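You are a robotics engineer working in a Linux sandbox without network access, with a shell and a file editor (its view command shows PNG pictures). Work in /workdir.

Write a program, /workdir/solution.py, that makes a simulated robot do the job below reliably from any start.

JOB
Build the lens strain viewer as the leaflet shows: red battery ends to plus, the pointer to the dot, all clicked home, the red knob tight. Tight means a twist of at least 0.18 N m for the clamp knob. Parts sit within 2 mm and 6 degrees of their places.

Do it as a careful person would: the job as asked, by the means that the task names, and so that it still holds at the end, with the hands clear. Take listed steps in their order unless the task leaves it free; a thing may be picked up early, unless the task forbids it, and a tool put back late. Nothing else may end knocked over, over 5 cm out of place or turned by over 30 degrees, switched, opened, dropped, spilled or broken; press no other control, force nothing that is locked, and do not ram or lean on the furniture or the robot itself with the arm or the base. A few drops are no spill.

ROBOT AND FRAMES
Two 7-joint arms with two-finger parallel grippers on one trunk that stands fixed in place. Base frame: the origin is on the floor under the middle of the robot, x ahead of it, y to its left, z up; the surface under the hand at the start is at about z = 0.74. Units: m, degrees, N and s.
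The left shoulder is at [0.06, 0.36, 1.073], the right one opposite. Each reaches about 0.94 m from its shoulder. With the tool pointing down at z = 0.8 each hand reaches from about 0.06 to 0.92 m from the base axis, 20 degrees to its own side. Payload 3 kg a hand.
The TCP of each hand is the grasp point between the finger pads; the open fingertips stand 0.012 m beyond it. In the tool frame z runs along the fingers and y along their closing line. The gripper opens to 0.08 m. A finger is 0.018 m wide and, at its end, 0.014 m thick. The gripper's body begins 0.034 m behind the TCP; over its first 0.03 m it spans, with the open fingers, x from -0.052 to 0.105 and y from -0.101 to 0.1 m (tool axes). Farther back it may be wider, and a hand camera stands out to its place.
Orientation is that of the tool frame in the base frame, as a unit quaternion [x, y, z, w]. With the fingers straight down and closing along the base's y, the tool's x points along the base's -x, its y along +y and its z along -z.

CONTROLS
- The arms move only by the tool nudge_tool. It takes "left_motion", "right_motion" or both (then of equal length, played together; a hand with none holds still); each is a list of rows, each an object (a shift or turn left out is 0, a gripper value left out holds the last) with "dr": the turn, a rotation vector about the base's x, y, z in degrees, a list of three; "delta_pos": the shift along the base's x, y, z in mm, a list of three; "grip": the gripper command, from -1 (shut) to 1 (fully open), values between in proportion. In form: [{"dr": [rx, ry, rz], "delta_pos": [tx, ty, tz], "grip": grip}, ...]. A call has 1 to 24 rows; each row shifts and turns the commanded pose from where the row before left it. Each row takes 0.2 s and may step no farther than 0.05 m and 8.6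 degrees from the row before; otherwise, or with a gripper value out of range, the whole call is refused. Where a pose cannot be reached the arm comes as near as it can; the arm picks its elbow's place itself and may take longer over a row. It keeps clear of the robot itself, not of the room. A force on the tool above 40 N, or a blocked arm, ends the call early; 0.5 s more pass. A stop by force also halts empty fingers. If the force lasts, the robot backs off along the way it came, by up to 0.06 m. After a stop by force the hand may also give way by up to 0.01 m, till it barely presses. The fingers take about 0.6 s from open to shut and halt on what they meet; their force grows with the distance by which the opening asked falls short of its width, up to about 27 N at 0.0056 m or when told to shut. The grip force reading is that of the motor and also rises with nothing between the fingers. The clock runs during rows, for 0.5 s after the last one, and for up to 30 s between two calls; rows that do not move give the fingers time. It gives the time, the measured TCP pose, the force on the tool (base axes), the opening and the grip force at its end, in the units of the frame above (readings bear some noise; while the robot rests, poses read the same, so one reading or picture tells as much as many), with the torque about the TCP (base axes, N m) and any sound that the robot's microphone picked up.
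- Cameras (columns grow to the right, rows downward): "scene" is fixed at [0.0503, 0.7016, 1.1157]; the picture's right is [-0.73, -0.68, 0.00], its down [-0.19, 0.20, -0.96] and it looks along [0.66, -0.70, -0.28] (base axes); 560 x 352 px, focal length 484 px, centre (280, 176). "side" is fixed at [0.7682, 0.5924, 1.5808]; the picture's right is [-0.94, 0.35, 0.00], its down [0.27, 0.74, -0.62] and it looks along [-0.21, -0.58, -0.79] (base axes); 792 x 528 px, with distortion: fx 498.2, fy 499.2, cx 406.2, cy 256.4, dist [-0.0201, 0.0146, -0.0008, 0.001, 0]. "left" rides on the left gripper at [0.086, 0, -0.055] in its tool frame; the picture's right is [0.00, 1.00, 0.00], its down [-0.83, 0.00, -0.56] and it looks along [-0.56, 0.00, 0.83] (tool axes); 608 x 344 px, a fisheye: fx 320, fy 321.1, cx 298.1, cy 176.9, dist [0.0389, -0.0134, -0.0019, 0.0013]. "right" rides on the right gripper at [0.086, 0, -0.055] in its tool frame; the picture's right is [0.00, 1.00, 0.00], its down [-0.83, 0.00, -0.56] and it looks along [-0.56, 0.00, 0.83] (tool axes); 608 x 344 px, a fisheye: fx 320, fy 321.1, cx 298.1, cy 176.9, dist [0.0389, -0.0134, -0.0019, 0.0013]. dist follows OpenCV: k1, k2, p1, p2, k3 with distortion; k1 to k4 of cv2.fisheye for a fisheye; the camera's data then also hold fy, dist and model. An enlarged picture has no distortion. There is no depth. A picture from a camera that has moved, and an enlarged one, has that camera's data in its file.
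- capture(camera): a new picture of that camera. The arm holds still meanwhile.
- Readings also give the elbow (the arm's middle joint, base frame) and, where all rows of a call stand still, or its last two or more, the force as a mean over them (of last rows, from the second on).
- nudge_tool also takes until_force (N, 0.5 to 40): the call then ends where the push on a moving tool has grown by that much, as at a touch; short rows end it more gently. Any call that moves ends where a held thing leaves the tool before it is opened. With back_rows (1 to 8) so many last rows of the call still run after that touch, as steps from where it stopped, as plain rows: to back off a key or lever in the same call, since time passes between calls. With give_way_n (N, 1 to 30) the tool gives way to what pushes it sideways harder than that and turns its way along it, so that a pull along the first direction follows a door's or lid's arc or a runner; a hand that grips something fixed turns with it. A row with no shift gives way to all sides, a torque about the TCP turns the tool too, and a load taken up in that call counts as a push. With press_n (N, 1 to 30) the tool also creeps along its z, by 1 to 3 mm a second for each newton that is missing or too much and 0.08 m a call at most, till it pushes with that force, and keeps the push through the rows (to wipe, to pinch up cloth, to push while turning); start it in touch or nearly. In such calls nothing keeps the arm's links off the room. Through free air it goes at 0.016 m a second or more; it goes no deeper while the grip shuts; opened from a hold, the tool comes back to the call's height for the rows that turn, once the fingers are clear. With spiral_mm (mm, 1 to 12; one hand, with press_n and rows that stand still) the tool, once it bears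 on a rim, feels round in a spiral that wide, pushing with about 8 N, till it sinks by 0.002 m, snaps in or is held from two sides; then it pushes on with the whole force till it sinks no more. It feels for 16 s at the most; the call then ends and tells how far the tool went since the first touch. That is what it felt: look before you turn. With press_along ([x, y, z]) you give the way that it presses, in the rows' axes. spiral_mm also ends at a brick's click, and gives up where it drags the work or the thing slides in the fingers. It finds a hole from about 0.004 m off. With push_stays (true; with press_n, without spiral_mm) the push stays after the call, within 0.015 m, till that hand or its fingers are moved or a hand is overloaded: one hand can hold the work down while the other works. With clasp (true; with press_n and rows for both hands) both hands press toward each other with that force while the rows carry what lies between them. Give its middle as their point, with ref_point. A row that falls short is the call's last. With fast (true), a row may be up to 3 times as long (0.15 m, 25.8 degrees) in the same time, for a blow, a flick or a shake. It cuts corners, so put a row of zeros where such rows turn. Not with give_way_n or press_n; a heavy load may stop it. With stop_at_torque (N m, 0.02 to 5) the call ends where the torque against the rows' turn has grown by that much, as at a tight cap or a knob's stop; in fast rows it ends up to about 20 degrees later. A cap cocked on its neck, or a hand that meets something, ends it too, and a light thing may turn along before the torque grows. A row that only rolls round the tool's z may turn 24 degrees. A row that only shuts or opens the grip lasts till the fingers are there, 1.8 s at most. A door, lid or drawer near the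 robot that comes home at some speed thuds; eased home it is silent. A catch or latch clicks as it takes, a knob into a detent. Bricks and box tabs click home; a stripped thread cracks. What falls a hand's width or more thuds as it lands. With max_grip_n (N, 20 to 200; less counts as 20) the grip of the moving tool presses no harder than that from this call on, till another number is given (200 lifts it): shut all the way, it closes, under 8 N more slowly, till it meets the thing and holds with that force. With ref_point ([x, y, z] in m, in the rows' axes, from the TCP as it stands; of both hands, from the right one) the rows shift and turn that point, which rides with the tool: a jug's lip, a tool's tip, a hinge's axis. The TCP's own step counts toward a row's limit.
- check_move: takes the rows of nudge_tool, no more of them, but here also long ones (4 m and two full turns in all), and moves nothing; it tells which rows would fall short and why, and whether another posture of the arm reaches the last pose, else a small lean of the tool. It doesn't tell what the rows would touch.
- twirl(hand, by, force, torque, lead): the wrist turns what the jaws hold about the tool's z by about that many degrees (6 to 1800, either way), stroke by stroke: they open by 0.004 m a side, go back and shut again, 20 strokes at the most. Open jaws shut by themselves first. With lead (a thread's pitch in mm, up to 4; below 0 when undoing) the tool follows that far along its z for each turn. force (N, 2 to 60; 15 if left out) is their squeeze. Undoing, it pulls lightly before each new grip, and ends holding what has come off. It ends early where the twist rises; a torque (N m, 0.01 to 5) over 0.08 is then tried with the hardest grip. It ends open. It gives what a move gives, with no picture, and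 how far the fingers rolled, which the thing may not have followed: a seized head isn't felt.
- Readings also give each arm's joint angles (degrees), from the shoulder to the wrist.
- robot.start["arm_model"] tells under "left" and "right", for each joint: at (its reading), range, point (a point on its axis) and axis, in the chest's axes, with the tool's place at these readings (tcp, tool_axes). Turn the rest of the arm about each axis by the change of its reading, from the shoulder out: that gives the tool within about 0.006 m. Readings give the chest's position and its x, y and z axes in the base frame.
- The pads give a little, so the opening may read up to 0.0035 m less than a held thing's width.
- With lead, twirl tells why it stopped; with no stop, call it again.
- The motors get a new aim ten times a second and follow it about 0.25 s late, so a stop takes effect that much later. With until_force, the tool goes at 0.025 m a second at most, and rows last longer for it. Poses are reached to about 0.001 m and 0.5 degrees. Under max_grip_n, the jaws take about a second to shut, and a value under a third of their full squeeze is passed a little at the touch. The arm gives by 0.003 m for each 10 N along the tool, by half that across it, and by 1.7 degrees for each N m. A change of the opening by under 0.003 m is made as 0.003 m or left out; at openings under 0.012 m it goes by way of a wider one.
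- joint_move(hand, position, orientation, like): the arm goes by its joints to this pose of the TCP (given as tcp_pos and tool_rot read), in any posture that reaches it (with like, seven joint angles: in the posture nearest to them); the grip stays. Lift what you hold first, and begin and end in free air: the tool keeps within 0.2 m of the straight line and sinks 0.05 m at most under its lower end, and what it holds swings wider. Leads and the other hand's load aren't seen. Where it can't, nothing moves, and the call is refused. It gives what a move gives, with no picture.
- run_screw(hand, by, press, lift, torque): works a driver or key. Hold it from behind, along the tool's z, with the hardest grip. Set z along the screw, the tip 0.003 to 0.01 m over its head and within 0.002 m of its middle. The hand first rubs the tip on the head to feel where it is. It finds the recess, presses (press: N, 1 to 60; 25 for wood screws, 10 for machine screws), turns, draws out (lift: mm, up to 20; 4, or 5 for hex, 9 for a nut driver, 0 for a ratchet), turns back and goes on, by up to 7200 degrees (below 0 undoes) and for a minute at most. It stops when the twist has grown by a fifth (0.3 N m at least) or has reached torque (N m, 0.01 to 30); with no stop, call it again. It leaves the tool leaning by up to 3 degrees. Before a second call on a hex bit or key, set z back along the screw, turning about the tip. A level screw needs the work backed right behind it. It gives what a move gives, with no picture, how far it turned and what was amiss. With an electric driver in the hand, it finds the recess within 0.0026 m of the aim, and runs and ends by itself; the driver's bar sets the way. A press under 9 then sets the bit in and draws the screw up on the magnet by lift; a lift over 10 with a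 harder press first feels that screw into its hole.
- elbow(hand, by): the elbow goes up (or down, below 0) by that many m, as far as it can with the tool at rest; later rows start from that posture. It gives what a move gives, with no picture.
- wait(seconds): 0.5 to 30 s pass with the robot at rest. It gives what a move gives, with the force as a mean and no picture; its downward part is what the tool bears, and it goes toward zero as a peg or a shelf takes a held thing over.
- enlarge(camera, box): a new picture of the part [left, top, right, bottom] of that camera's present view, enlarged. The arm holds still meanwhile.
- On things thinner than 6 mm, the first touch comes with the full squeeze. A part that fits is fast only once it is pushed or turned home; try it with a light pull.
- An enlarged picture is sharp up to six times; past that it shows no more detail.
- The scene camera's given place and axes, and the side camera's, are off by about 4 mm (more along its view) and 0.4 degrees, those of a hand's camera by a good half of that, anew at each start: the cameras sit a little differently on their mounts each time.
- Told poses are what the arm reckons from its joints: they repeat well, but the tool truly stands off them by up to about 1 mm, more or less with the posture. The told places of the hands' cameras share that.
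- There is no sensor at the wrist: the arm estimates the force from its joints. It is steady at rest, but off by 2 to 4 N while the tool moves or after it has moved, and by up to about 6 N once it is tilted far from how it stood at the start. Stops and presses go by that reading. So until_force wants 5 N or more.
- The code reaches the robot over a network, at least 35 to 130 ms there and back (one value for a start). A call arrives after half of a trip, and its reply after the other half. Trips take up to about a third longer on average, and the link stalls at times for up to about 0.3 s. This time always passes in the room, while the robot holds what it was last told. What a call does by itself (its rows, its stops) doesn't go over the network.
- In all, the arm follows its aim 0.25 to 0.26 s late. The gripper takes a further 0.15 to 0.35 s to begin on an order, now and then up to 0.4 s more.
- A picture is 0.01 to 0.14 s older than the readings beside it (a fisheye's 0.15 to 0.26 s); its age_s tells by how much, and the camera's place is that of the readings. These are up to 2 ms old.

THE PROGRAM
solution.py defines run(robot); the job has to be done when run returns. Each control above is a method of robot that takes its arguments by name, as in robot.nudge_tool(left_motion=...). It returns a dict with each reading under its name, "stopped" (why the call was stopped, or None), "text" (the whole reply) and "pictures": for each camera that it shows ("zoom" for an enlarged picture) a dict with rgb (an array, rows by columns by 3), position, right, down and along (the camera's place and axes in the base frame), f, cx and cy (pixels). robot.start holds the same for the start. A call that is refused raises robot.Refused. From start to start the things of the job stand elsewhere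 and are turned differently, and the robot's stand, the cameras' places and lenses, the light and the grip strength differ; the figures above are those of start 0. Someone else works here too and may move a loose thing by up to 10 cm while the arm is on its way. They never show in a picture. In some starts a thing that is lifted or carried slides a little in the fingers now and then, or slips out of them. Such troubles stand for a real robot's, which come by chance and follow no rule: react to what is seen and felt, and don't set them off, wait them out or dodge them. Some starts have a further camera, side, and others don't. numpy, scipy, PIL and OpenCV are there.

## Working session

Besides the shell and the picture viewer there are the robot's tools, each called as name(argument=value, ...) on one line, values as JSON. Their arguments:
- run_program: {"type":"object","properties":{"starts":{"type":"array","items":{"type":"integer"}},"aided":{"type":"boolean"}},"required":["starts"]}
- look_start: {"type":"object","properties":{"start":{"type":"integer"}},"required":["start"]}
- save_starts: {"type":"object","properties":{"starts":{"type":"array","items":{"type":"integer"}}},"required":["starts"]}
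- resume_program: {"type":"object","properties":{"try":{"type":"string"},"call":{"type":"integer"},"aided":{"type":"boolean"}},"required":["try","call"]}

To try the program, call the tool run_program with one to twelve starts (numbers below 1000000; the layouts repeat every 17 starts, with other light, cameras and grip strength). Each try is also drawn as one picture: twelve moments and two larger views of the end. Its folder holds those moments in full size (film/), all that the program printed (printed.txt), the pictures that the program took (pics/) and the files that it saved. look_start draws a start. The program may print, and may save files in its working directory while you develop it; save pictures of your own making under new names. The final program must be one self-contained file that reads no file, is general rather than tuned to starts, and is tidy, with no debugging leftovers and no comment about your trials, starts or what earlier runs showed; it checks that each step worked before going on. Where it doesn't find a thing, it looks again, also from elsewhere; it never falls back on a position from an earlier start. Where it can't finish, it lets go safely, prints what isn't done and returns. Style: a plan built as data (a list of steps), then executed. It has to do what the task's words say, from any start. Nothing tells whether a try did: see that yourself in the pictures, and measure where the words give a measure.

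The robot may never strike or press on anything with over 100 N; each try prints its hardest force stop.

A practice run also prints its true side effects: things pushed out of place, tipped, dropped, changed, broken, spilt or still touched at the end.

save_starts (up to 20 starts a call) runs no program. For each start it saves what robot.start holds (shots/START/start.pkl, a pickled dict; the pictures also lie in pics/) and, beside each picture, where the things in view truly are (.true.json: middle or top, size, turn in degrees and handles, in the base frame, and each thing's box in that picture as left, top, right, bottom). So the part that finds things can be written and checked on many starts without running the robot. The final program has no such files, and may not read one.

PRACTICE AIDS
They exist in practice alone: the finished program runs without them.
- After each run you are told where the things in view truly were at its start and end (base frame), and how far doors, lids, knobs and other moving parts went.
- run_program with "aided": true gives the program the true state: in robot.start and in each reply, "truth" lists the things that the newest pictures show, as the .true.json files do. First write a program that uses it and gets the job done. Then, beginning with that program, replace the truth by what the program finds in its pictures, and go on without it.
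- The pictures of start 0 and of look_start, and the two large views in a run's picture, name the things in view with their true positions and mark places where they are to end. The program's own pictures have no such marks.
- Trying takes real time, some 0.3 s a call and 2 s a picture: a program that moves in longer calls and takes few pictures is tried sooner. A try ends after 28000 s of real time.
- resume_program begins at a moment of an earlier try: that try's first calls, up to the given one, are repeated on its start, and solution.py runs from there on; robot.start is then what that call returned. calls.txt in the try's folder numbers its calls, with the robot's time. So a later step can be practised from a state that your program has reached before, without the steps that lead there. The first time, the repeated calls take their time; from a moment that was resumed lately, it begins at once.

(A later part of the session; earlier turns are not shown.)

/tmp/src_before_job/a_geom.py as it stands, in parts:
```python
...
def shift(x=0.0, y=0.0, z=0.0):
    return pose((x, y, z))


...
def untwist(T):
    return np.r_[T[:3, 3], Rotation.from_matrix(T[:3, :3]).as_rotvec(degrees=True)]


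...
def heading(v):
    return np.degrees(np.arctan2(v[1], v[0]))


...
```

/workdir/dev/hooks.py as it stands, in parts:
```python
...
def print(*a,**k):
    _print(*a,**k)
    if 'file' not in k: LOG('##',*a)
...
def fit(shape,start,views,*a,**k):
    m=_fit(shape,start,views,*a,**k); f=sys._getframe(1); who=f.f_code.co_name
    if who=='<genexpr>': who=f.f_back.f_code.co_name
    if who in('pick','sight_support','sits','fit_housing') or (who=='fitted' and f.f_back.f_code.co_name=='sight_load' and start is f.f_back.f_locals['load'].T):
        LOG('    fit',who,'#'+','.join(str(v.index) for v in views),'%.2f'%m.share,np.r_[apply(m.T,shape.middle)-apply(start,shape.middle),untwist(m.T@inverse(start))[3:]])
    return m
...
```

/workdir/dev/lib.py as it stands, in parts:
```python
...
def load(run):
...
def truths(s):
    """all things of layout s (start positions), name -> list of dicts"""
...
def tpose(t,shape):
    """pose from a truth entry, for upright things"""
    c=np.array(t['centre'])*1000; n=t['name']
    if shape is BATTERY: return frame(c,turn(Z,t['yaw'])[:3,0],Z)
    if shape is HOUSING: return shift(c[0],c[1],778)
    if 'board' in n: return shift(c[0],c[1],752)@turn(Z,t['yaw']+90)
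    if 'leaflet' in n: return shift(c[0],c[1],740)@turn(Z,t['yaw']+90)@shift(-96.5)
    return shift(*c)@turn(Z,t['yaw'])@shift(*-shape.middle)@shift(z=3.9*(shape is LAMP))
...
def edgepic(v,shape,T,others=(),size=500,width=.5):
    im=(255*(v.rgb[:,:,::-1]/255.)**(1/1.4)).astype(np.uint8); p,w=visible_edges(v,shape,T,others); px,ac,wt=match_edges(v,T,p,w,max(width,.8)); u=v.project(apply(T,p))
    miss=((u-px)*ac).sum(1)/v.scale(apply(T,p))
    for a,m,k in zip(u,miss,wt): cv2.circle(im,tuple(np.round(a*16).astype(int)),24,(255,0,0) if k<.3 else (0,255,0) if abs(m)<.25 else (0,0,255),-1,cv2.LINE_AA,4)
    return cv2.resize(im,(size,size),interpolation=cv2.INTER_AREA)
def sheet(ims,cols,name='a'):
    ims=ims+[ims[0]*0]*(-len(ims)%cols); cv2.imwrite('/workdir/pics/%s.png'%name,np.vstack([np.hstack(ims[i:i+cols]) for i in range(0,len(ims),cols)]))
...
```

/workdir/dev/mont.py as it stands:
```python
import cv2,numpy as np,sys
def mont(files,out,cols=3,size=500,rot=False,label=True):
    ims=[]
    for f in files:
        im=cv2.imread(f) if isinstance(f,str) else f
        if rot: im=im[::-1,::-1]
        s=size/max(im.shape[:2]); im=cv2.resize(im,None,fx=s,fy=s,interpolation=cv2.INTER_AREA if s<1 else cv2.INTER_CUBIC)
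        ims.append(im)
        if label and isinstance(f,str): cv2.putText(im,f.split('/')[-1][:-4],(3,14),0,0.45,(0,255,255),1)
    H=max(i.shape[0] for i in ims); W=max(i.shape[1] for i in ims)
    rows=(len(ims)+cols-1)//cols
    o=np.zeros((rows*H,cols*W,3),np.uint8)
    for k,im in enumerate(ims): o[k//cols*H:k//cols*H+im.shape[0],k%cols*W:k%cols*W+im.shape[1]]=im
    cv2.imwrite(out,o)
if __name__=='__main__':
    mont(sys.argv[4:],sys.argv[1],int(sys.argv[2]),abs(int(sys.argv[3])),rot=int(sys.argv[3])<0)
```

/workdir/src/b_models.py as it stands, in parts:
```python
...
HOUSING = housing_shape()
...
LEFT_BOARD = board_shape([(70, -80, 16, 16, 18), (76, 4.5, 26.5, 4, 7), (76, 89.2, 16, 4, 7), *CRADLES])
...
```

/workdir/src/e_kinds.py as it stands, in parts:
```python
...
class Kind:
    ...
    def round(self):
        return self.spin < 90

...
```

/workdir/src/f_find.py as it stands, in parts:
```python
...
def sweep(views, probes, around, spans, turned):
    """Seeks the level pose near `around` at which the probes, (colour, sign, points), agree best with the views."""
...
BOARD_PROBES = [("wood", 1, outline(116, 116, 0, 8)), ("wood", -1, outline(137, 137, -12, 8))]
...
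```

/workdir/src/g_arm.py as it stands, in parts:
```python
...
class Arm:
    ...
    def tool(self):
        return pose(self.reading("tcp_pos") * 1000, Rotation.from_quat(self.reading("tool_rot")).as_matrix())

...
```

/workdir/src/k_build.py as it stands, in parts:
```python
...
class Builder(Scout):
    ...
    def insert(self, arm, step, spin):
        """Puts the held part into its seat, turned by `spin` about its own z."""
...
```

run_program(starts=[51,64,65,53,52,54], aided=true)

```text
start 51: the program ran to its end; ended at 586 s after 444 calls; force stops 0; side effects: none; picture: runs/033_start51/film.png
truly, at the start (base frame, m): diffuser cup middle [0.573, -0.337, 0.766], turned 91.0 degrees; teal filter ring middle [0.618, -0.41, 0.757], turned 25.0 degrees; filter arm middle [0.724, 0.327, 0.771], turned -90.0 degrees; yellow filter ring middle [0.768, -0.153, 0.757], turned -171.0 degrees; eyepiece middle [0.738, -0.425, 0.762], turned 6.0 degrees; battery middle [0.496, 0.246, 0.747], turned -68.0 degrees; battery middle [0.527, 0.183, 0.759], turned -126.0 degrees; battery cover middle [0.625, 0.266, 0.761], turned 72.0 degrees; lamp module middle [0.814, -0.254, 0.751], turned -55.0 degrees; square column middle [0.719, 0.205, 0.821], turned -90.0 degrees; clamp knob middle [0.673, -0.139, 0.75], turned 157.0 degrees; dimmer knob middle [0.643, -0.341, 0.76], turned -157.0 degrees; left strain viewer parts board middle [0.649, 0.285, 0.755], turned -90.0 degrees; right strain viewer parts board middle [0.645, -0.278, 0.75], turned -85.0 degrees; viewer housing middle [0.679, 0.005, 0.764], turned -90.0 degrees
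truly, at the end (base frame, m): diffuser cup middle [0.709, 0.005, 0.792], turned 94.0 degrees; teal filter ring middle [0.618, -0.41, 0.757], turned 25.0 degrees; filter arm middle [0.761, 0.265, 0.771], turned -94.0 degrees; yellow filter ring middle [0.768, -0.153, 0.757], turned -171.0 degrees; eyepiece middle [0.738, -0.425, 0.762], turned 6.0 degrees; battery middle [0.641, 0.034, 0.766], turned -91.0 degrees; battery middle [0.641, -0.024, 0.767], turned -90.0 degrees; battery cover middle [0.641, 0.005, 0.783], turned 90.0 degrees; lamp module middle [0.709, 0.005, 0.79], turned -90.0 degrees; square column middle [0.748, 0.141, 0.821], turned -95.0 degrees; clamp knob middle [0.672, -0.139, 0.75], turned 157.0 degrees; dimmer knob middle [0.711, -0.061, 0.786], turned -89.0 degrees
battery 1: built in
battery 2: built in
cover: built in
dimmer knob: built in
lamp: built in
diffuser cup: built in
teal ring: the right arm has no clear way
teal ring: the right arm has no clear way
teal ring: the right arm has no clear way
teal ring: the right arm has no clear way
teal ring: the right arm has no clear way
teal ring: the right arm has no clear way
teal ring: the right arm has no clear way
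Not done: teal ring, column, filter arm, clamp knob, yellow ring, eyepiece

start 64: the program ran to its end; ended at 275 s after 166 calls; force stops 5, the hardest at 145 N; side effects: viewer left is still touched; picture: runs/033_start64/film.png
truly, at the start (base frame, m): diffuser cup middle [0.409, -0.288, 0.766], turned -69.0 degrees; teal filter ring middle [0.519, -0.318, 0.758], turned 79.0 degrees; filter arm middle [0.513, 0.372, 0.771], turned -96.0 degrees; yellow filter ring middle [0.451, -0.194, 0.761], turned 26.0 degrees; eyepiece middle [0.571, -0.149, 0.76], turned -90.0 degrees; battery middle [0.557, 0.23, 0.747], turned 86.0 degrees; battery middle [0.443, 0.247, 0.759], turned 34.0 degrees; battery cover middle [0.317, 0.282, 0.761], turned -28.0 degrees; lamp module middle [0.345, -0.16, 0.764], turned -80.0 degrees; square column middle [0.494, 0.252, 0.821], turned -96.0 degrees; clamp knob middle [0.432, -0.107, 0.759], turned 40.0 degrees; dimmer knob middle [0.404, -0.35, 0.76], turned 177.0 degrees; viewer housing middle [0.479, 0.055, 0.764], turned -90.0 degrees; left strain viewer parts board middle [0.434, 0.339, 0.755], turned -96.0 degrees; right strain viewer parts board middle [0.444, -0.229, 0.75], turned -80.0 degrees; strain viewer leaflet middle [0.719, -0.006, 0.873], turned -94.0 degrees
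truly, at the end (base frame, m): diffuser cup middle [0.409, -0.288, 0.766], turned -69.0 degrees; teal filter ring middle [0.519, -0.318, 0.758], turned 79.0 degrees; filter arm middle [0.363, 0.373, 0.771], turned -77.0 degrees; yellow filter ring middle [0.451, -0.194, 0.761], turned 26.0 degrees; eyepiece middle [0.571, -0.149, 0.76], turned -90.0 degrees; battery middle [0.567, 0.23, 0.747], turned 85.0 degrees; battery middle [0.351, 0.222, 0.759], turned 54.0 degrees; battery cover middle [0.207, 0.224, 0.761], turned -9.0 degrees; lamp module middle [0.345, -0.16, 0.764], turned -80.0 degrees; square column middle [0.385, 0.255, 0.821], turned -77.0 degrees; clamp knob middle [0.432, -0.107, 0.759], turned 40.0 degrees; dimmer knob middle [0.404, -0.35, 0.76], turned 177.0 degrees
battery 1: the housing is not in sight
battery 1: the left arm was stopped: stopped (left hand): the force on the tool passed its limit at 145 N (the readings are from after the stop); the commanded pose is now the measured one
battery 1: the left arm was stopped: stopped (left hand): the force on the tool passed its limit at 70 N (the readings are from after the stop); the commanded pose is now the measured one
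battery 1: the left arm was stopped: stopped (left hand): the force on the tool passed its limit at 62 N (the readings are from after the stop); the commanded pose is now the measured one
battery 1: the left arm was stopped: stopped (left hand): the force on the tool passed its limit at 86 N (the readings are from after the stop); the commanded pose is now the measured one
battery 1: the left arm was stopped: stopped (left hand): the force on the tool passed its limit at 74 N (the readings are from after the stop); the commanded pose is now the measured one
battery 1: it is no longer where it was
Not done: battery 1, battery 2, cover, dimmer knob, lamp, diffuser cup, teal ring, column, filter arm, clamp knob, yellow ring, eyepiece

start 65: the program ran to its end; ended at 1164 s after 751 calls; force stops 0; side effects: none; picture: runs/033_start65/film.png
truly, at the start (base frame, m): diffuser cup middle [0.561, -0.241, 0.766], turned -11.0 degrees; teal filter ring middle [0.476, -0.446, 0.758], turned 124.0 degrees; filter arm middle [0.604, 0.316, 0.771], turned -84.0 degrees; yellow filter ring middle [0.549, -0.327, 0.761], turned -50.0 degrees; eyepiece middle [0.562, -0.465, 0.76], turned 66.0 degrees; battery middle [0.469, 0.171, 0.759], turned 161.0 degrees; battery middle [0.654, 0.156, 0.759], turned -174.0 degrees; battery cover middle [0.492, 0.313, 0.761], turned -49.0 degrees; lamp module middle [0.427, -0.221, 0.763], turned 146.0 degrees; square column middle [0.612, 0.194, 0.821], turned -84.0 degrees; clamp knob middle [0.676, -0.198, 0.754], turned -86.0 degrees; dimmer knob middle [0.683, -0.278, 0.752], turned -84.0 degrees; left strain viewer parts board middle [0.534, 0.266, 0.755], turned -84.0 degrees; right strain viewer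 parts board middle [0.547, -0.327, 0.75], turned -85.0 degrees; viewer housing middle [0.579, -0.045, 0.764], turned -90.0 degrees; strain viewer leaflet middle [0.803, -0.011, 0.873], turned -91.0 degrees
truly, at the end (base frame, m): diffuser cup middle [0.608, -0.045, 0.792], turned -12.0 degrees; teal filter ring middle [0.608, -0.044, 0.804], turned 124.0 degrees; filter arm middle [0.608, -0.018, 0.87], turned -91.0 degrees; yellow filter ring middle [0.608, -0.045, 0.87], turned -51.0 degrees; eyepiece middle [0.608, -0.045, 0.886], turned 18.0 degrees; battery middle [0.539, -0.072, 0.766], turned -92.0 degrees; battery middle [0.541, -0.015, 0.766], turned -91.0 degrees; battery cover middle [0.54, -0.044, 0.783], turned -91.0 degrees; lamp module middle [0.608, -0.045, 0.791], turned 89.0 degrees; square column middle [0.609, 0.023, 0.829], turned -1.0 degrees; clamp knob middle [0.609, 0.023, 0.89], turned 123.0 degrees; dimmer knob middle [0.609, -0.111, 0.786], turned -86.0 degrees
battery 1: built in
battery 2: built in
cover: built in
dimmer knob: built in
lamp: built in
diffuser cup: built in
teal ring: built in
column: built in
filter arm: built in
clamp knob: built in
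yellow ring: built in
eyepiece: built in

start 53: the program ran to its end; ended at 1050 s after 665 calls; force stops 0; side effects: none; picture: runs/033_start53/film.png
truly, at the start (base frame, m): diffuser cup middle [0.484, -0.28, 0.766], turned -83.0 degrees; teal filter ring middle [0.684, -0.302, 0.758], turned 110.0 degrees; filter arm middle [0.629, 0.385, 0.771], turned -81.0 degrees; yellow filter ring middle [0.466, -0.152, 0.758], turned -170.0 degrees; eyepiece middle [0.559, -0.331, 0.766], turned -139.0 degrees; battery middle [0.468, 0.324, 0.759], turned -6.0 degrees; battery middle [0.502, 0.216, 0.759], turned 44.0 degrees; battery cover middle [0.528, 0.452, 0.761], turned 84.0 degrees; lamp module middle [0.72, -0.161, 0.763], turned -149.0 degrees; square column middle [0.642, 0.264, 0.821], turned -81.0 degrees; clamp knob middle [0.638, -0.119, 0.759], turned -112.0 degrees; dimmer knob middle [0.543, -0.122, 0.76], turned 76.0 degrees; left strain viewer parts board middle [0.561, 0.332, 0.755], turned -81.0 degrees; viewer housing middle [0.629, 0.055, 0.764], turned -90.0 degrees; right strain viewer parts board middle [0.588, -0.221, 0.75], turned -101.0 degrees
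truly, at the end (base frame, m): diffuser cup middle [0.658, 0.055, 0.792], turned -84.0 degrees; teal filter ring middle [0.658, 0.055, 0.804], turned 110.0 degrees; filter arm middle [0.657, 0.082, 0.87], turned -89.0 degrees; yellow filter ring middle [0.658, 0.055, 0.87], turned 65.0 degrees; eyepiece middle [0.657, 0.054, 0.886], turned -137.0 degrees; battery middle [0.589, 0.083, 0.766], turned -90.0 degrees; battery middle [0.59, 0.026, 0.766], turned -89.0 degrees; battery cover middle [0.589, 0.054, 0.783], turned 91.0 degrees; lamp module middle [0.657, 0.055, 0.79], turned -89.0 degrees; square column middle [0.657, 0.123, 0.829], turned -89.0 degrees; clamp knob middle [0.657, 0.123, 0.89], turned -45.0 degrees; dimmer knob middle [0.66, -0.011, 0.786], turned -89.0 degrees
battery 1: the left arm was stopped: stopped in row 1 (left hand): the held thing left the tool; the commanded pose is now the measured one
battery 1: built in
battery 2: built in
cover: built in
dimmer knob: built in
lamp: built in
diffuser cup: built in
teal ring: built in
column: built in
filter arm: built in
clamp knob: built in
yellow ring: built in
eyepiece: the yellow ring does not show well under it
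eyepiece: built in

start 52: the program ran to its end; ended at 203 s after 123 calls; force stops 0; side effects: none; picture: runs/033_start52/film.png
truly, at the start (base frame, m): diffuser cup middle [0.459, -0.328, 0.761], turned -111.0 degrees; teal filter ring middle [0.566, -0.407, 0.756], turned -48.0 degrees; filter arm middle [0.674, 0.327, 0.771], turned -90.0 degrees; yellow filter ring middle [0.476, -0.198, 0.761], turned 21.0 degrees; eyepiece middle [0.672, -0.314, 0.766], turned 33.0 degrees; battery middle [0.661, 0.478, 0.747], turned -167.0 degrees; battery middle [0.612, 0.119, 0.747], turned -52.0 degrees; battery cover middle [0.468, 0.42, 0.757], turned -167.0 degrees; lamp module middle [0.663, -0.472, 0.751], turned -85.0 degrees; square column middle [0.669, 0.205, 0.821], turned -90.0 degrees; clamp knob middle [0.599, -0.171, 0.759], turned -160.0 degrees; dimmer knob middle [0.542, -0.212, 0.76], turned 66.0 degrees; right strain viewer parts board middle [0.599, -0.275, 0.75], turned -90.0 degrees; left strain viewer parts board middle [0.599, 0.285, 0.755], turned -90.0 degrees; viewer housing middle [0.629, 0.005, 0.764], turned -90.0 degrees; strain viewer leaflet middle [0.902, -0.014, 0.873], turned -102.0 degrees
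truly, at the end (base frame, m): diffuser cup middle [0.459, -0.328, 0.761], turned -111.0 degrees; teal filter ring middle [0.566, -0.407, 0.756], turned -48.0 degrees; filter arm middle [0.674, 0.327, 0.771], turned -90.0 degrees; yellow filter ring middle [0.476, -0.198, 0.761], turned 21.0 degrees; eyepiece middle [0.672, -0.314, 0.766], turned 33.0 degrees; battery middle [0.588, -0.025, 0.767], turned -90.0 degrees; battery middle [0.612, 0.119, 0.747], turned -52.0 degrees; battery cover middle [0.468, 0.42, 0.757], turned -167.0 degrees; lamp module middle [0.663, -0.472, 0.751], turned -85.0 degrees; square column middle [0.669, 0.205, 0.821], turned -90.0 degrees; clamp knob middle [0.599, -0.171, 0.759], turned -160.0 degrees; dimmer knob middle [0.542, -0.212, 0.76], turned 66.0 degrees
battery 1: it does not sit in its seat
Not done: battery 1, battery 2, cover, dimmer knob, lamp, diffuser cup, teal ring, column, filter arm, clamp knob, yellow ring, eyepiece

start 54: the program ran to its end; ended at 626 s after 265 calls; force stops 7, the hardest at 49 N; side effects: none; picture: runs/033_start54/film.png
truly, at the start (base frame, m): diffuser cup middle [0.503, -0.243, 0.766], turned 7.0 degrees; teal filter ring middle [0.527, -0.356, 0.756], turned 130.0 degrees; filter arm middle [0.556, 0.378, 0.771], turned -88.0 degrees; yellow filter ring middle [0.44, -0.348, 0.761], turned -22.0 degrees; eyepiece middle [0.462, -0.138, 0.766], turned 30.0 degrees; battery middle [0.681, 0.227, 0.747], turned -77.0 degrees; battery middle [0.543, 0.159, 0.747], turned 164.0 degrees; battery cover middle [0.45, 0.398, 0.761], turned 63.0 degrees; lamp module middle [0.575, -0.049, 0.751], turned 64.0 degrees; square column middle [0.556, 0.256, 0.821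], turned -88.0 degrees; clamp knob middle [0.366, -0.291, 0.753], turned 108.0 degrees; dimmer knob middle [0.555, -0.188, 0.76], turned 24.0 degrees; right strain viewer parts board middle [0.499, -0.225, 0.75], turned -90.0 degrees; viewer housing middle [0.529, 0.055, 0.764], turned -90.0 degrees; left strain viewer parts board middle [0.482, 0.333, 0.755], turned -88.0 degrees; strain viewer leaflet middle [0.83, 0.136, 0.873], turned -76.0 degrees
truly, at the end (base frame, m): diffuser cup middle [0.503, -0.243, 0.766], turned 7.0 degrees; teal filter ring middle [0.527, -0.356, 0.756], turned 130.0 degrees; filter arm middle [0.556, 0.378, 0.771], turned -88.0 degrees; yellow filter ring middle [0.44, -0.348, 0.761], turned -22.0 degrees; eyepiece middle [0.462, -0.138, 0.766], turned 30.0 degrees; battery middle [0.492, 0.026, 0.766], turned -90.0 degrees; battery middle [0.543, 0.159, 0.747], turned 164.0 degrees; battery cover middle [0.45, 0.398, 0.761], turned 63.0 degrees; lamp module middle [0.575, -0.049, 0.751], turned 64.0 degrees; square column middle [0.556, 0.256, 0.821], turned -88.0 degrees; clamp knob middle [0.366, -0.291, 0.753], turned 108.0 degrees; dimmer knob middle [0.555, -0.188, 0.76], turned 24.0 degrees
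battery 1: built in
battery 2: the left arm was stopped: stopped in row 1 (left hand): the force on the tool passed its limit at 45 N (the readings are from after the stop); the commanded pose is now the measured one
battery 2: the left arm was stopped: stopped in row 2 (left hand): the force on the tool passed its limit at 49 N (the readings are from after the stop); the commanded pose is now the measured one
battery 2: the left arm was stopped: stopped in row 1 (left hand): the force on the tool passed its limit at 48 N (the readings are from after the stop); the commanded pose is now the measured one
battery 2: the left arm was stopped: stopped in row 1 (left hand): the force on the tool passed its limit at 48 N (the readings are from after the stop); the commanded pose is now the measured one
battery 2: the left arm was stopped: stopped in row 1 (left hand): the force on the tool passed its limit at 44 N (the readings are from after the stop); the commanded pose is now the measured one
battery 2: the left arm was stopped: stopped in row 2 (left hand): the force on the tool passed its limit at 47 N (the readings are from after the stop); the commanded pose is now the measured one
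battery 2: the left arm was stopped: stopped in row 1 (left hand): the force on the tool passed its limit at 48 N (the readings are from after the stop); the commanded pose is now the measured one
Not done: battery 2, cover, dimmer knob, lamp, diffuser cup, teal ring, column, filter arm, clamp knob, yellow ring, eyepiece
```

```bash
cd /workdir; python dev/sm.py 033 | cut -c1-190
```

```text
033_start51 built 6 real  601
  55 | spot column [20] #1.. 2s MISSING
  55 | spot column [48, 75] #1.. 2s MISSING
  130 battery| lower False height 10.2 off [ 0.3 -0.2]
  180 cover| fit fitted #38 0.49 [ 1.9 0. 0.5 -0. 1.1 0. ]
  250 lamp| choose Moving right 5s price 152 play 18 tilt 30>42 goal [ 716. -286. 768.] tilt 108
  283 lamp| choose Moving right 2s price 40 play 18 tilt 47>36 goal [ 711. -290. 753.] tilt 6
  393 teal ri| ## teal ring: the right arm has no clear way
  401 teal ri| ## teal ring: the right arm has no clear way
  409 teal ri| ## teal ring: the right arm has no clear way
  417 teal ri| ## teal ring: the right arm has no clear way
  425 teal ri| ## teal ring: the right arm has no clear way
  433 teal ri| ## teal ring: the right arm has no clear way
  441 teal ri| ## teal ring: the right arm has no clear way
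  442 teal ri| ## Not done: teal ring, column, filter arm, clamp knob, yellow ring, eyepiece
033_start52 built 0 real  251
  52 | spot filter arm [20] #0.. 3s at [676. 327. 765.] tilt 1 yaw -90 | err [ 1.6 0.3 -6.3] true tilt 0 yaw -90
  52 | spot cover [20] #0.. 6s at [466. 418. 749.] tilt 10 yaw 13 | err [-1.5 -1.8 -8.1] true tilt 22 yaw -167
  52 | spot lamp [20] #0.. 6s at [ 665. -474. 747.] tilt 174 yaw -121 | err [ 2.3 -2. -4.1] true tilt 180 yaw -85
  60 battery| inspect battery 1 #16,17 1s at [661. 477. 744.] tilt 91 yaw 119 | err [-0.1 -1. -2.9] true tilt 144 yaw -167
  82 battery| lower False height 9.9 off [ 0.3 -0. ]
  112 battery| fit sits #25 0.40 [-0.4 -0.8 0.7 -0.2 -0. -0.9]
  119 battery| fit fit_housing #26,27 0.40 [-3.6 -0.9 -0. 0. -0. -1.6]
  119 battery| fit sits #26,27 0.50 [-1.1 0.7 1.5 0.8 0. -0.2]
  119 battery| ## battery 1: it does not sit in its seat
  120 battery| ## Not done: battery 1, battery 2, cover, dimmer knob, lamp, diffuser cup, teal ring, column, filter arm, clamp knob, yellow ring, eyepiece
033_start53 built 12 real  1230
  52 | spot clamp knob [20] #0.. 7s at [ 639. -119. 758.] tilt 24 yaw -164 | err [ 0.5 -0.2 -0.6] true tilt 0 yaw -112
  75 battery| ! nudge_tool ['stopped in row 1 (left hand): the held thing left the tool; the commanded pose is now the measured one']
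  75 battery| ## battery 1: the left arm was stopped: stopped in row 1 (left hand): the held thing left the tool; the commanded pose is now the measured one
  131 battery| choose Moving left 3s price 38 play 18 tilt 1>0 goal [541. 259. 759.] tilt 90
  195 battery| lower False height 10.1 off [0.1 0.7]
  245 cover| fit fitted #47 0.60 [ 0.5 -0.1 3. -0.1 -2.1 -0.4]
  491 filter | fit fitted #90 0.60 [ 1.7 0. -1.3 -0. -2. 0. ]
  568 yellow | lower False height 5.8 off [0.3 0.4]
  617 eyepiec| ## eyepiece: the yellow ring does not show well under it
033_start54 built 1 real  640
  63 battery| choose Moving left 3s price 40 play 18 tilt 1>0 goal [680. 419. 747.] tilt 90
  151 battery| choose Moving left 30s price 92 play 8 tilt 6>0 goal [680. 419. 747.] tilt 90
  158 battery| ! nudge_tool ['stopped in row 1 (left hand): the force on the tool passed its limit at 45 N (the readings are from after the stop); the commanded pose is now the measured one'
  158 battery| ## battery 2: the left arm was stopped: stopped in row 1 (left hand): the force on the tool passed its limit at 45 N (the readings are from after the stop); the commanded pose
  167 battery| choose Moving left 28s price 84 play 8 tilt 6>0 goal [680. 419. 747.] tilt 90
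  175 battery| ! nudge_tool ['stopped in row 2 (left hand): the force on the tool passed its limit at 49 N (the readings are from after the stop); the commanded pose is now the measured one'
  175 battery| ## battery 2: the left arm was stopped: stopped in row 2 (left hand): the force on the tool passed its limit at 49 N (the readings are from after the stop); the commanded pose
  184 battery| choose Moving left 27s price 103 play 8 tilt 12>0 goal [680. 419. 747.] tilt 90
  193 battery| ! nudge_tool ['stopped in row 1 (left hand): the force on the tool passed its limit at 48 N (the readings are from after the stop); the commanded pose is now the measured one'
  193 battery| ## battery 2: the left arm was stopped: stopped in row 1 (left hand): the force on the tool passed its limit at 48 N (the readings are from after the stop); the commanded pose
  203 battery| choose Moving left 29s price 91 play 8 tilt 6>0 goal [680. 419. 747.] tilt 90
  211 battery| ! nudge_tool ['stopped in row 1 (left hand): the force on the tool passed its limit at 48 N (the readings are from after the stop); the commanded pose is now the measured one'
  211 battery| ## battery 2: the left arm was stopped: stopped in row 1 (left hand): the force on the tool passed its limit at 48 N (the readings are from after the stop); the commanded pose
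  220 battery| choose Moving left 30s price 91 play 8 tilt 6>0 goal [680. 419. 747.] tilt 90
  228 battery| ! nudge_tool ['stopped in row 1 (left hand): the force on the tool passed its limit at 44 N (the readings are from after the stop); the commanded pose is now the measured one'
  228 battery| ## battery 2: the left arm was stopped: stopped in row 1 (left hand): the force on the tool passed its limit at 44 N (the readings are from after the stop); the commanded pose
  237 battery| choose Moving left 29s price 83 play 8 tilt 6>0 goal [680. 419. 747.] tilt 90
  245 battery| ! nudge_tool ['stopped in row 2 (left hand): the force on the tool passed its limit at 47 N (the readings are from after the stop); the commanded pose is now the measured one'
  245 battery| ## battery 2: the left arm was stopped: stopped in row 2 (left hand): the force on the tool passed its limit at 47 N (the readings are from after the stop); the commanded pose
  254 battery| choose Moving left 29s price 91 play 8 tilt 6>0 goal [680. 419. 747.] tilt 90
  262 battery| ! nudge_tool ['stopped in row 1 (left hand): the force on the tool passed its limit at 48 N (the readings are from after the stop); the commanded pose is now the measured one'
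  262 battery| ## battery 2: the left arm was stopped: stopped in row 1 (left hand): the force on the tool passed its limit at 48 N (the readings are from after the stop); the commanded pose
  263 battery| ## Not done: battery 2, cover, dimmer knob, lamp, diffuser cup, teal ring, column, filter arm, clamp knob, yellow ring, eyepiece
033_start64 built 0 real  397
  52 | spot column [20] #0.. 3s MISSING
  52 | spot teal ring [20] #0.. 7s at [ 519. -319. 752.] tilt 12 yaw -0 | err [-0.4 -1.4 -6. ] true tilt 0 yaw 79
  52 | spot yellow ring [20] #0.. 8s at [ 452. -197. 757.] tilt 9 yaw 59 | err [ 0.6 -3. -4.5] true tilt 0 yaw 26
  52 | spot clamp knob [20] #0.. 7s at [ 431. -108. 757.] tilt 9 yaw 0 | err [-1. -1.5 -1.7] true tilt 0 yaw 40
  52 | spot lamp [20] #0.. 6s at [ 343. -161. 759.] tilt 7 yaw 69 | err [-1.6 -0.7 -5.2] true tilt 0 yaw -80
  52 | spot dimmer knob [20] #0.. 13s at [ 238. -135. 749.] tilt 168 yaw 120 | err [-166.1 214.6 -11.2] true tilt 0 yaw 177
  52 | spot column [48, 75] #0.. 3s MISSING
  66 battery| inspect battery 1 None 6s MISSING
  81 battery| inspect battery 1 None 2s MISSING
  110 battery| fit fit_housing #32,33 0.42 [ 0.7 -0.8 -0. -0. -0. 0. ]
  119 battery| fit fit_housing #35,36 0.39 [ 1.8 -0.7 -0. 0. -0. -0.4]
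  128 battery| fit fit_housing #38,39 0.42 [-0.5 -1.2 -0. 0. 0. -0. ]
  131 battery| ## battery 1: the housing is not in sight
  144 battery| ! joint_move ['stopped (left hand): the force on the tool passed its limit at 145 N (the readings are from after the stop); the commanded pose is now the measured one']
  144 battery| ## battery 1: the left arm was stopped: stopped (left hand): the force on the tool passed its limit at 145 N (the readings are from after the stop); the commanded pose is now 
  146 battery| ! joint_move ['stopped (left hand): the force on the tool passed its limit at 70 N (the readings are from after the stop); the commanded pose is now the measured one']
  146 battery| ## battery 1: the left arm was stopped: stopped (left hand): the force on the tool passed its limit at 70 N (the readings are from after the stop); the commanded pose is now t
  148 battery| ! joint_move ['stopped (left hand): the force on the tool passed its limit at 62 N (the readings are from after the stop); the commanded pose is now the measured one']
  148 battery| ## battery 1: the left arm was stopped: stopped (left hand): the force on the tool passed its limit at 62 N (the readings are from after the stop); the commanded pose is now t
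  150 battery| ! joint_move ['stopped (left hand): the force on the tool passed its limit at 86 N (the readings are from after the stop); the commanded pose is now the measured one']
  150 battery| ## battery 1: the left arm was stopped: stopped (left hand): the force on the tool passed its limit at 86 N (the readings are from after the stop); the commanded pose is now t
  152 battery| ! joint_move ['stopped (left hand): the force on the tool passed its limit at 74 N (the readings are from after the stop); the commanded pose is now the measured one']
  152 battery| ## battery 1: the left arm was stopped: stopped (left hand): the force on the tool passed its limit at 74 N (the readings are from after the stop); the commanded pose is now t
  159 battery| inspect battery 1 #44,45 1s at [448. 227. 755.] tilt 89 yaw -22 | err [-4. -0.7 -3.5] true tilt 78 yaw 52
  163 battery| fit pick #46 0.07 [-0.1 0.1 0. -0. 0. 0. ]
  163 battery| fit pick #46,44,45 0.57 [ 0. 0. 0. -0. 0. 0.]
  163 battery| ## battery 1: it is no longer where it was
  164 battery| ## Not done: battery 1, battery 2, cover, dimmer knob, lamp, diffuser cup, teal ring, column, filter arm, clamp knob, yellow ring, eyepiece
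033_start65 built 12 real  1355
  52 | spot lamp [20] #0.. 6s at [ 427. -223. 763.] tilt 10 yaw 62 | err [ 0.1 -1.6 -0.1] true tilt 0 yaw 146
  85 battery| lower False height 15.4 off [ 0.6 -0.5]
  179 cover| fit fit_housing #36 0.60 [ 0.3 0.2 0. -0. -0. 0.2]
  206 dimmer | choose Moving right 2s price 73 play 18 tilt 1>0 goal [ 730. -294. 752.] tilt 90
  242 dimmer | choose Moving right 1s price 77 play 18 tilt 6>6 goal [ 730. -294. 752.] tilt 90
  280 dimmer | choose Moving right 3s price 47 play 18 tilt 30>42 goal [ 732. -303. 743.] tilt 18
  332 dimmer | lower False height 9.2 off [ 0.1 -0.1]
  390 lamp| lower False height 7.8 off [0.4 0.7]
  415 lamp| confirmed at [609. -45. 789.] tilt 0 yaw 0 | err [ 0.5 1. -2.1] true tilt 5 yaw 89
  573 clamp k| choose Moving right 1s price 75 play 18 tilt 1>0 goal [ 685. -507. 754.] tilt 90
  607 clamp k| choose Moving right 3s price 38 play 18 tilt 49>30 goal [ 692. -502. 742.] tilt 12
```

```bash
cd /workdir && grep -H calibrate runs/033*/log.txt runs/030*/log.txt | cut -c6-200; cat > /tmp/a.py <<'E'
import sys,time; sys.path.insert(0,'dev')
from lib import *
ims=[]
for r,idx in (('033_start52',(1,2,3,4)),('033_start64',(1,2,3,4))):
    V=load(r); H=[t for t in V[1].truth if t['name']=='viewer housing'][0]; print(H['centre'],V[1].things['housing'][:3,3],heading(V[1].things['housing'][:3,0]))
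    for i in idx:
        v=V[i]; m=fit(HOUSING,v.things['housing'],[v],(8,5,3,1.5,0.8,0.5)); print(r,i,v.side,'%.2f'%m.share,untwist(m.T))
        ims.append(edgepic(v,HOUSING,m.T,size=380))
sheet(ims,4)
E
python /tmp/a.py
```

```text
033_start51/log.txt:[20 24]   calibrate left True [ 0.3  0.7 -4.1 -0.  -0.1  0.2] [678.7   5.2 777.9   0.    0.   -0.2]
033_start51/log.txt:[46 60]   calibrate right True [-1.2 -1.3 -1.1  0.1 -0.1 -0.1] [678.6   5.2 778.    0.    0.   -0.1]
033_start52/log.txt:[17 20]   calibrate left True [ 2.2  0.1  6.3 -0.   0.1 -0.2] [627.3   4.8 777.2   0.    0.    0.2]
033_start52/log.txt:[43 58]   calibrate right True [ 0.5 -1.   1.5  0.2  0.1  0.1] [628.9   5.1 778.1   0.    0.   -0.1]
033_start53/log.txt:[17 21]   calibrate left True [ 1.5  0.9  2.7 -0.   0.1 -0.1] [628.6  54.4 778.    0.    0.    0.3]
033_start53/log.txt:[43 60]   calibrate right True [-0.3 -0.7 -2.5  0.1 -0.2 -0.1] [628.3  55.  777.9   0.    0.   -0.1]
033_start54/log.txt:[17 23]   calibrate left True [ 0.1 -2.8  1.8 -0.2 -0.  -0. ] [529.   55.3 778.1   0.    0.    0.1]
033_start54/log.txt:[43 60]   calibrate right True [ 0.3 -1.3 -1.5  0.  -0.1 -0.1] [528.8  55.5 778.    0.    0.    0.1]
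033_start64/log.txt:[17 21]   calibrate left True [ 1.8  0.4  5.3 -0.   0.1 -0.1] [479.2  54.7 778.2   0.    0.    0.2]
033_start64/log.txt:[43 59]   calibrate right True [-3.7  0.7  2.8  0.   0.3  0.1] [478.1  53.6 776.7   0.    0.   -0.1]
033_start65/log.txt:[17 21]   calibrate left True [-0.9  0.2  5.5 -0.1  0.1 -0.2] [579.6 -44.6 778.2   0.    0.    0.1]
033_start65/log.txt:[43 56]   calibrate right True [ 0.7  1.  -0.8  0.1 -0.1 -0.1] [579.1 -44.7 777.9   0.    0.    0.2]
030_start34/log.txt:[20 24]   calibrate left True [ 0.6  1.1 -1.4 -0.1  0.1  0. ] [679.    5.3 777.9   0.    0.    0. ]
030_start34/log.txt:[49 63]   calibrate right True [-0.3  1.9  4.3  0.   0.   0.1] [679.    5.6 778.1   0.    0.    0.1]
030_start36/log.txt:[17 21]   calibrate left True [ 0.4  0.2 -1.2 -0.   0.1  0. ] [629.   55.1 777.9   0.    0.   -0.1]
030_start36/log.txt:[46 62]   calibrate right True [-0.  -0.5  0.7  0.2  0.1 -0. ] [628.6  55.1 778.1   0.    0.    0.1]
030_start47/log.txt:[17 22]   calibrate left True [-2.1  0.2  2.7  0.  -0.2 -0.1] [479.   55.2 778.1   0.    0.   -0.2]
030_start47/log.txt:[43 60]   calibrate right True [-1.   0.3  2.5 -0.1 -0.  -0.1] [479.   55.  778.1   0.    0.   -0. ]
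030_start48/log.txt:[17 22]   calibrate left True [ 1.4 -2.   5.2  0.1  0.2 -0.1] [579.1 -45.  778.4   0.    0.    0. ]
030_start48/log.txt:[43 59]   calibrate right True [ 0.2 -0.6  1.6  0.  -0.2 -0.1] [578.8 -44.6 778.1   0.    0.    0.1]
[0.629, 0.005, 0.764] [624.79   8.29 778.  ] 0.03373630100580823
033_start52 1 left 0.98 [623.17   6.13 782.23   0.08   0.02   0.03]
033_start52 2 left 0.54 [626.87   8.35 782.34   0.09   0.02  -0.03]
033_start52 3 left 0.95 [627.7   11.17 780.91   0.02  -0.13   0.09]
033_start52 4 left 0.99 [628.3   -1.62 782.35  -0.05   0.06   0.05]
[0.479, 0.055, 0.764] [476.33  56.   778.  ] 0.05105665125476991
033_start64 1 left 0.99 [476.35  57.66 782.28  -0.11  -0.13   0.01]
033_start64 2 left 0.96 [483.12  55.47 782.27  -0.03  -0.16   0.  ]
033_start64 3 left 0.97 [481.1   58.97 781.48  -0.01  -0.14   0.03]
033_start64 4 left 0.97 [478.12  50.87 782.38  -0.05  -0.16   0.02]
```

View /workdir/pics/a.png

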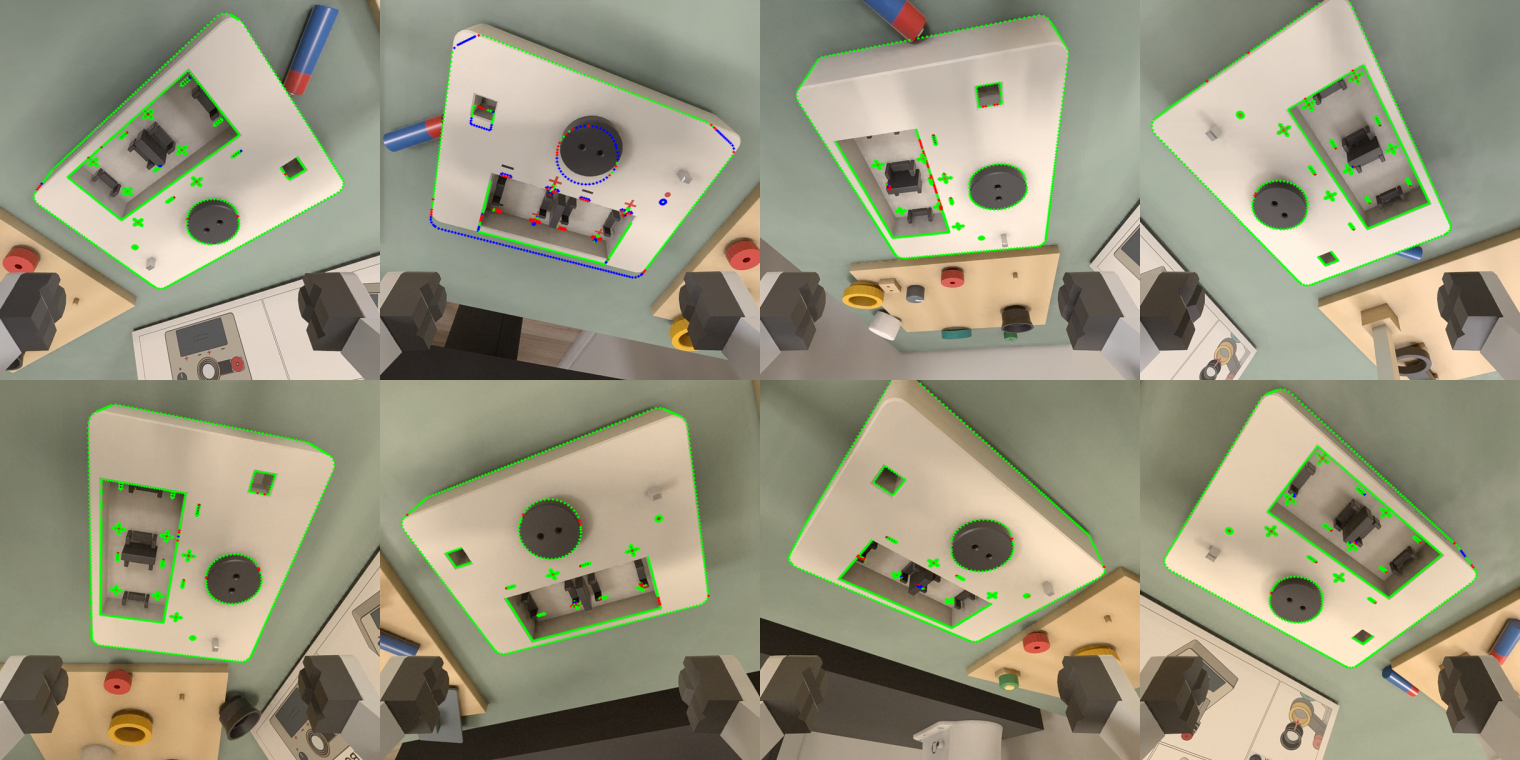

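```bash
cd /workdir && cat > dev/mv.py <<'E'
"""when did things move?  python dev/mv.py RUN [names]"""
import sys,glob,pickle,numpy as np
E=[]; f=open(glob.glob('/workdir/runs/%s*/log.pkl'%sys.argv[1])[0],'rb')
while True:
    try: E.append(pickle.load(f))
    except EOFError: break
last={}
for i,e in enumerate(E):
    for t in e['truth'] or []:
        n=t['name']; c=np.array(t['centre'])*1000
        if n=='battery' or (len(sys.argv)>2 and not any(a in n for a in sys.argv[2:])): continue
        if n in last and np.linalg.norm(c-last[n][0])>3 and not (e['tag'].split(':')[0][:5] in n and len(sys.argv)==2): print('#%d..%d'%(last[n][1],i),'call',e['call'],'t %.0f'%e['clock'],e['tag'],n,last[n][0],'->',c,t['yaw'])
        if n not in last or np.linalg.norm(c-last[n][0])>3: last[n]=[c,i]
        last[n][1]=i
E
python dev/mv.py 033_start51 board column housing; echo; python dev/mv.py 033_start64 board column housing;  cat > /tmp/a.py <<'E'
import sys,time; sys.path.insert(0,'dev')
from lib import *
for r in ('033_start51','033_start64'):
    V=load(r)
    for v in V[:46]:
        if v.index in (0,5,6,7,8,9,10,16,17,18,20,21,31,41,42,43): print(r,v.index,v.side,v.tag,'t%.0f'%v.clock,v.tool[:3,3].round(),[(k[:4],untwist(v.things[k])[[0,1,5]].round()) for k in ('left board','column') if k in v.things])
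E
python /tmp/a.py
```

```text
#36..37 call 177 t 245 cover:approach square column [719. 205. 821.] -> [747. 141. 821.] -95.0
#36..37 call 177 t 245 cover:approach left strain viewer parts board [649. 285. 755.] -> [685. 227. 755.] -95.0

#16..17 call 60 t 113 battery 1:look_round square column [494. 252. 821.] -> [456. 185. 822.] -90.0
#16..17 call 60 t 113 battery 1:look_round left strain viewer parts board [434. 339. 755.] -> [391. 269. 755.] -90.0
#17..18 call 63 t 117 battery 1:look_round square column [456. 185. 822.] -> [461. 189. 821.] -90.0
#18..19 call 66 t 126 battery 1:look_round square column [461. 189. 821.] -> [498. 203. 822.] -85.0
#18..19 call 66 t 126 battery 1:look_round left strain viewer parts board [391. 269. 755.] -> [418. 273. 755.] -85.0
#19..20 call 69 t 130 battery 1:look_round square column [498. 203. 822.] -> [496. 200. 821.] -85.0
#23..24 call 81 t 145 battery 1:look_round square column [496. 200. 821.] -> [487. 262. 822.] -79.0
#23..24 call 81 t 145 battery 1:look_round left strain viewer parts board [418. 273. 755.] -> [403. 323. 755.] -79.0
#24..25 call 84 t 150 battery 1:look_from_above square column [487. 262. 822.] -> [487. 258. 821.] -79.0
#43..44 call 156 t 255 battery 1:look_round square column [487. 258. 821.] -> [484. 257. 822.] -79.0
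#44..45 call 159 t 260 battery 1:look_round square column [484. 257. 822.] -> [498. 253. 822.] -78.0
#44..45 call 159 t 260 battery 1:look_round left strain viewer parts board [403. 323. 755.] -> [408. 320. 755.] -78.0
#45..46 call 163 t 270 battery 1:pick square column [498. 253. 822.] -> [384. 254. 822.] -76.0
#45..46 call 163 t 270 battery 1:pick left strain viewer parts board [408. 320. 755.] -> [301. 317. 755.] -76.0
033_start51 0 left :look_from_above t5 [ 543.   99. 1046.] []
033_start51 5 left :look_round t24 [653. -16. 897.] []
033_start51 6 left :look_from_above t28 [ 570.  295. 1052.] []
033_start51 7 left :look_from_above t32 [ 669.  342. 1065.] []
033_start51 8 left :look_from_above t36 [ 716.  295. 1065.] []
033_start51 9 right :look_from_above t44 [ 542.  -99. 1047.] [('left', array([647., 288.,  -0.]))]
033_start51 10 right :look_round t47 [653. -13. 897.] [('left', array([647., 288.,  -0.]))]
033_start51 16 right :look_from_above t71 [ 715. -285. 1065.] [('left', array([647., 288.,  -0.]))]
033_start51 17 left battery 1:look_round t110 [511. 178. 853.] [('left', array([647., 288.,  -0.]))]
033_start51 18 left battery 1:look_round t114 [529. 199. 853.] [('left', array([647., 288.,  -0.]))]
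033_start51 20 left battery 1:approach t132 [641. -23. 853.] [('left', array([647., 288.,  -0.]))]
033_start51 21 left battery 1:sight_load t135 [642. -23. 804.] [('left', array([647., 288.,  -0.]))]
033_start51 31 left battery 2:sight_load t195 [641.  38. 804.] [('left', array([647., 288.,  -0.]))]
033_start51 41 left cover:confirm t270 [642.   5. 834.] [('left', array([647., 288.,  -0.]))]
033_start51 42 right dimmer knob:look_round t278 [ 634. -340.  841.] [('left', array([647., 288.,  -0.]))]
033_start51 43 right dimmer knob:look_round t282 [ 646. -348.  841.] [('left', array([647., 288.,  -0.]))]
033_start64 0 left :look_from_above t5 [ 542.   99. 1046.] []
033_start64 5 left :look_from_above t25 [ 370.  345. 1052.] []
033_start64 6 left :look_from_above t29 [ 470.  392. 1065.] []
033_start64 7 left :look_from_above t33 [ 516.  345. 1065.] []
033_start64 8 right :look_from_above t43 [ 543.  -99. 1047.] [('left', array([434., 333.,  -6.]))]
033_start64 9 right :look_round t46 [470.  22. 896.] [('left', array([434., 333.,  -6.]))]
033_start64 10 right :look_round t50 [506.  64. 897.] [('left', array([434., 333.,  -6.]))]
033_start64 16 left battery 1:look_round t109 [436. 260. 854.] [('left', array([434., 333.,  -6.]))]
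033_start64 17 left battery 1:look_round t113 [461. 248. 855.] [('left', array([434., 333.,  -6.]))]
033_start64 18 left battery 1:look_round t117 [463. 280. 847.] [('left', array([434., 333.,  -6.]))]
033_start64 20 left battery 1:look_round t130 [437. 210. 977.] [('left', array([434., 333.,  -6.]))]
033_start64 21 left battery 1:look_round t134 [400. 323. 961.] [('left', array([434., 333.,  -6.]))]
033_start64 31 right battery 1:look_from_above t181 [ 543.  -99. 1047.] [('left', array([405., 317.,  11.]))]
033_start64 41 left battery 1:look_round t225 [406. 188. 977.] [('left', array([405., 317.,  11.]))]
033_start64 42 left battery 1:look_round t231 [526. 218. 961.] [('left', array([405., 317.,  11.]))]
033_start64 43 left battery 1:look_round t234 [428. 275. 962.] [('left', array([405., 317.,  11.]))]
```

```bash
cd /workdir && cat > /tmp/a.py <<'E'
import sys,time; sys.path.insert(0,'dev')
from lib import *
ims=[]
for r,idx in (('033_start51',(6,7,8)),('033_start64',(5,6,7))):
    V=load(r); t=truths(int(r.split('start')[1])); B=V[9].things['left board']; Bt=tpose(t['left strain viewer parts board'][0],LEFT_BOARD)
    W=[V[i] for i in idx]
    T,sc=sweep(W,BOARD_PROBES,shift(*Bt[:3,3]+[20,10,0]),(130,130),42); print('sweep',untwist(T),sc,'true',untwist(Bt),'rec',untwist(B))
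    for s in (T,Bt):
        m=fit(LEFT_BOARD,s,W,(3,1.5,.8),(9,9,.1,.01,.01,5)); print('  ',untwist(m.T),'%.2f'%m.share)
    for v in W: ims.append(edgepic(v,LEFT_BOARD,B,size=500))
sheet(ims,3)
E
python /tmp/a.py
```

```text
sweep [650. 290. 752.   0.   0.   0.] 0.90249884 true [649. 285. 752.   0.   0.   0.] rec [647.46 288.5  751.87  -0.    -0.    -0.19]
   [647.45 288.39 751.97  -0.    -0.    -0.2 ] 0.42
   [647.49 285.73 751.95   0.    -0.    -0.12] 0.71
sweep [437. 336. 752.   0.   0.  -6.] 0.85433304 true [434. 339. 752.   0.   0.  -6.] rec [434.38 332.72 752.16  -0.    -0.    -6.16]
   [434.93 338.2  751.96   0.    -0.    -6.14] 0.68
   [434.92 338.2  751.96   0.    -0.    -6.14] 0.68
```

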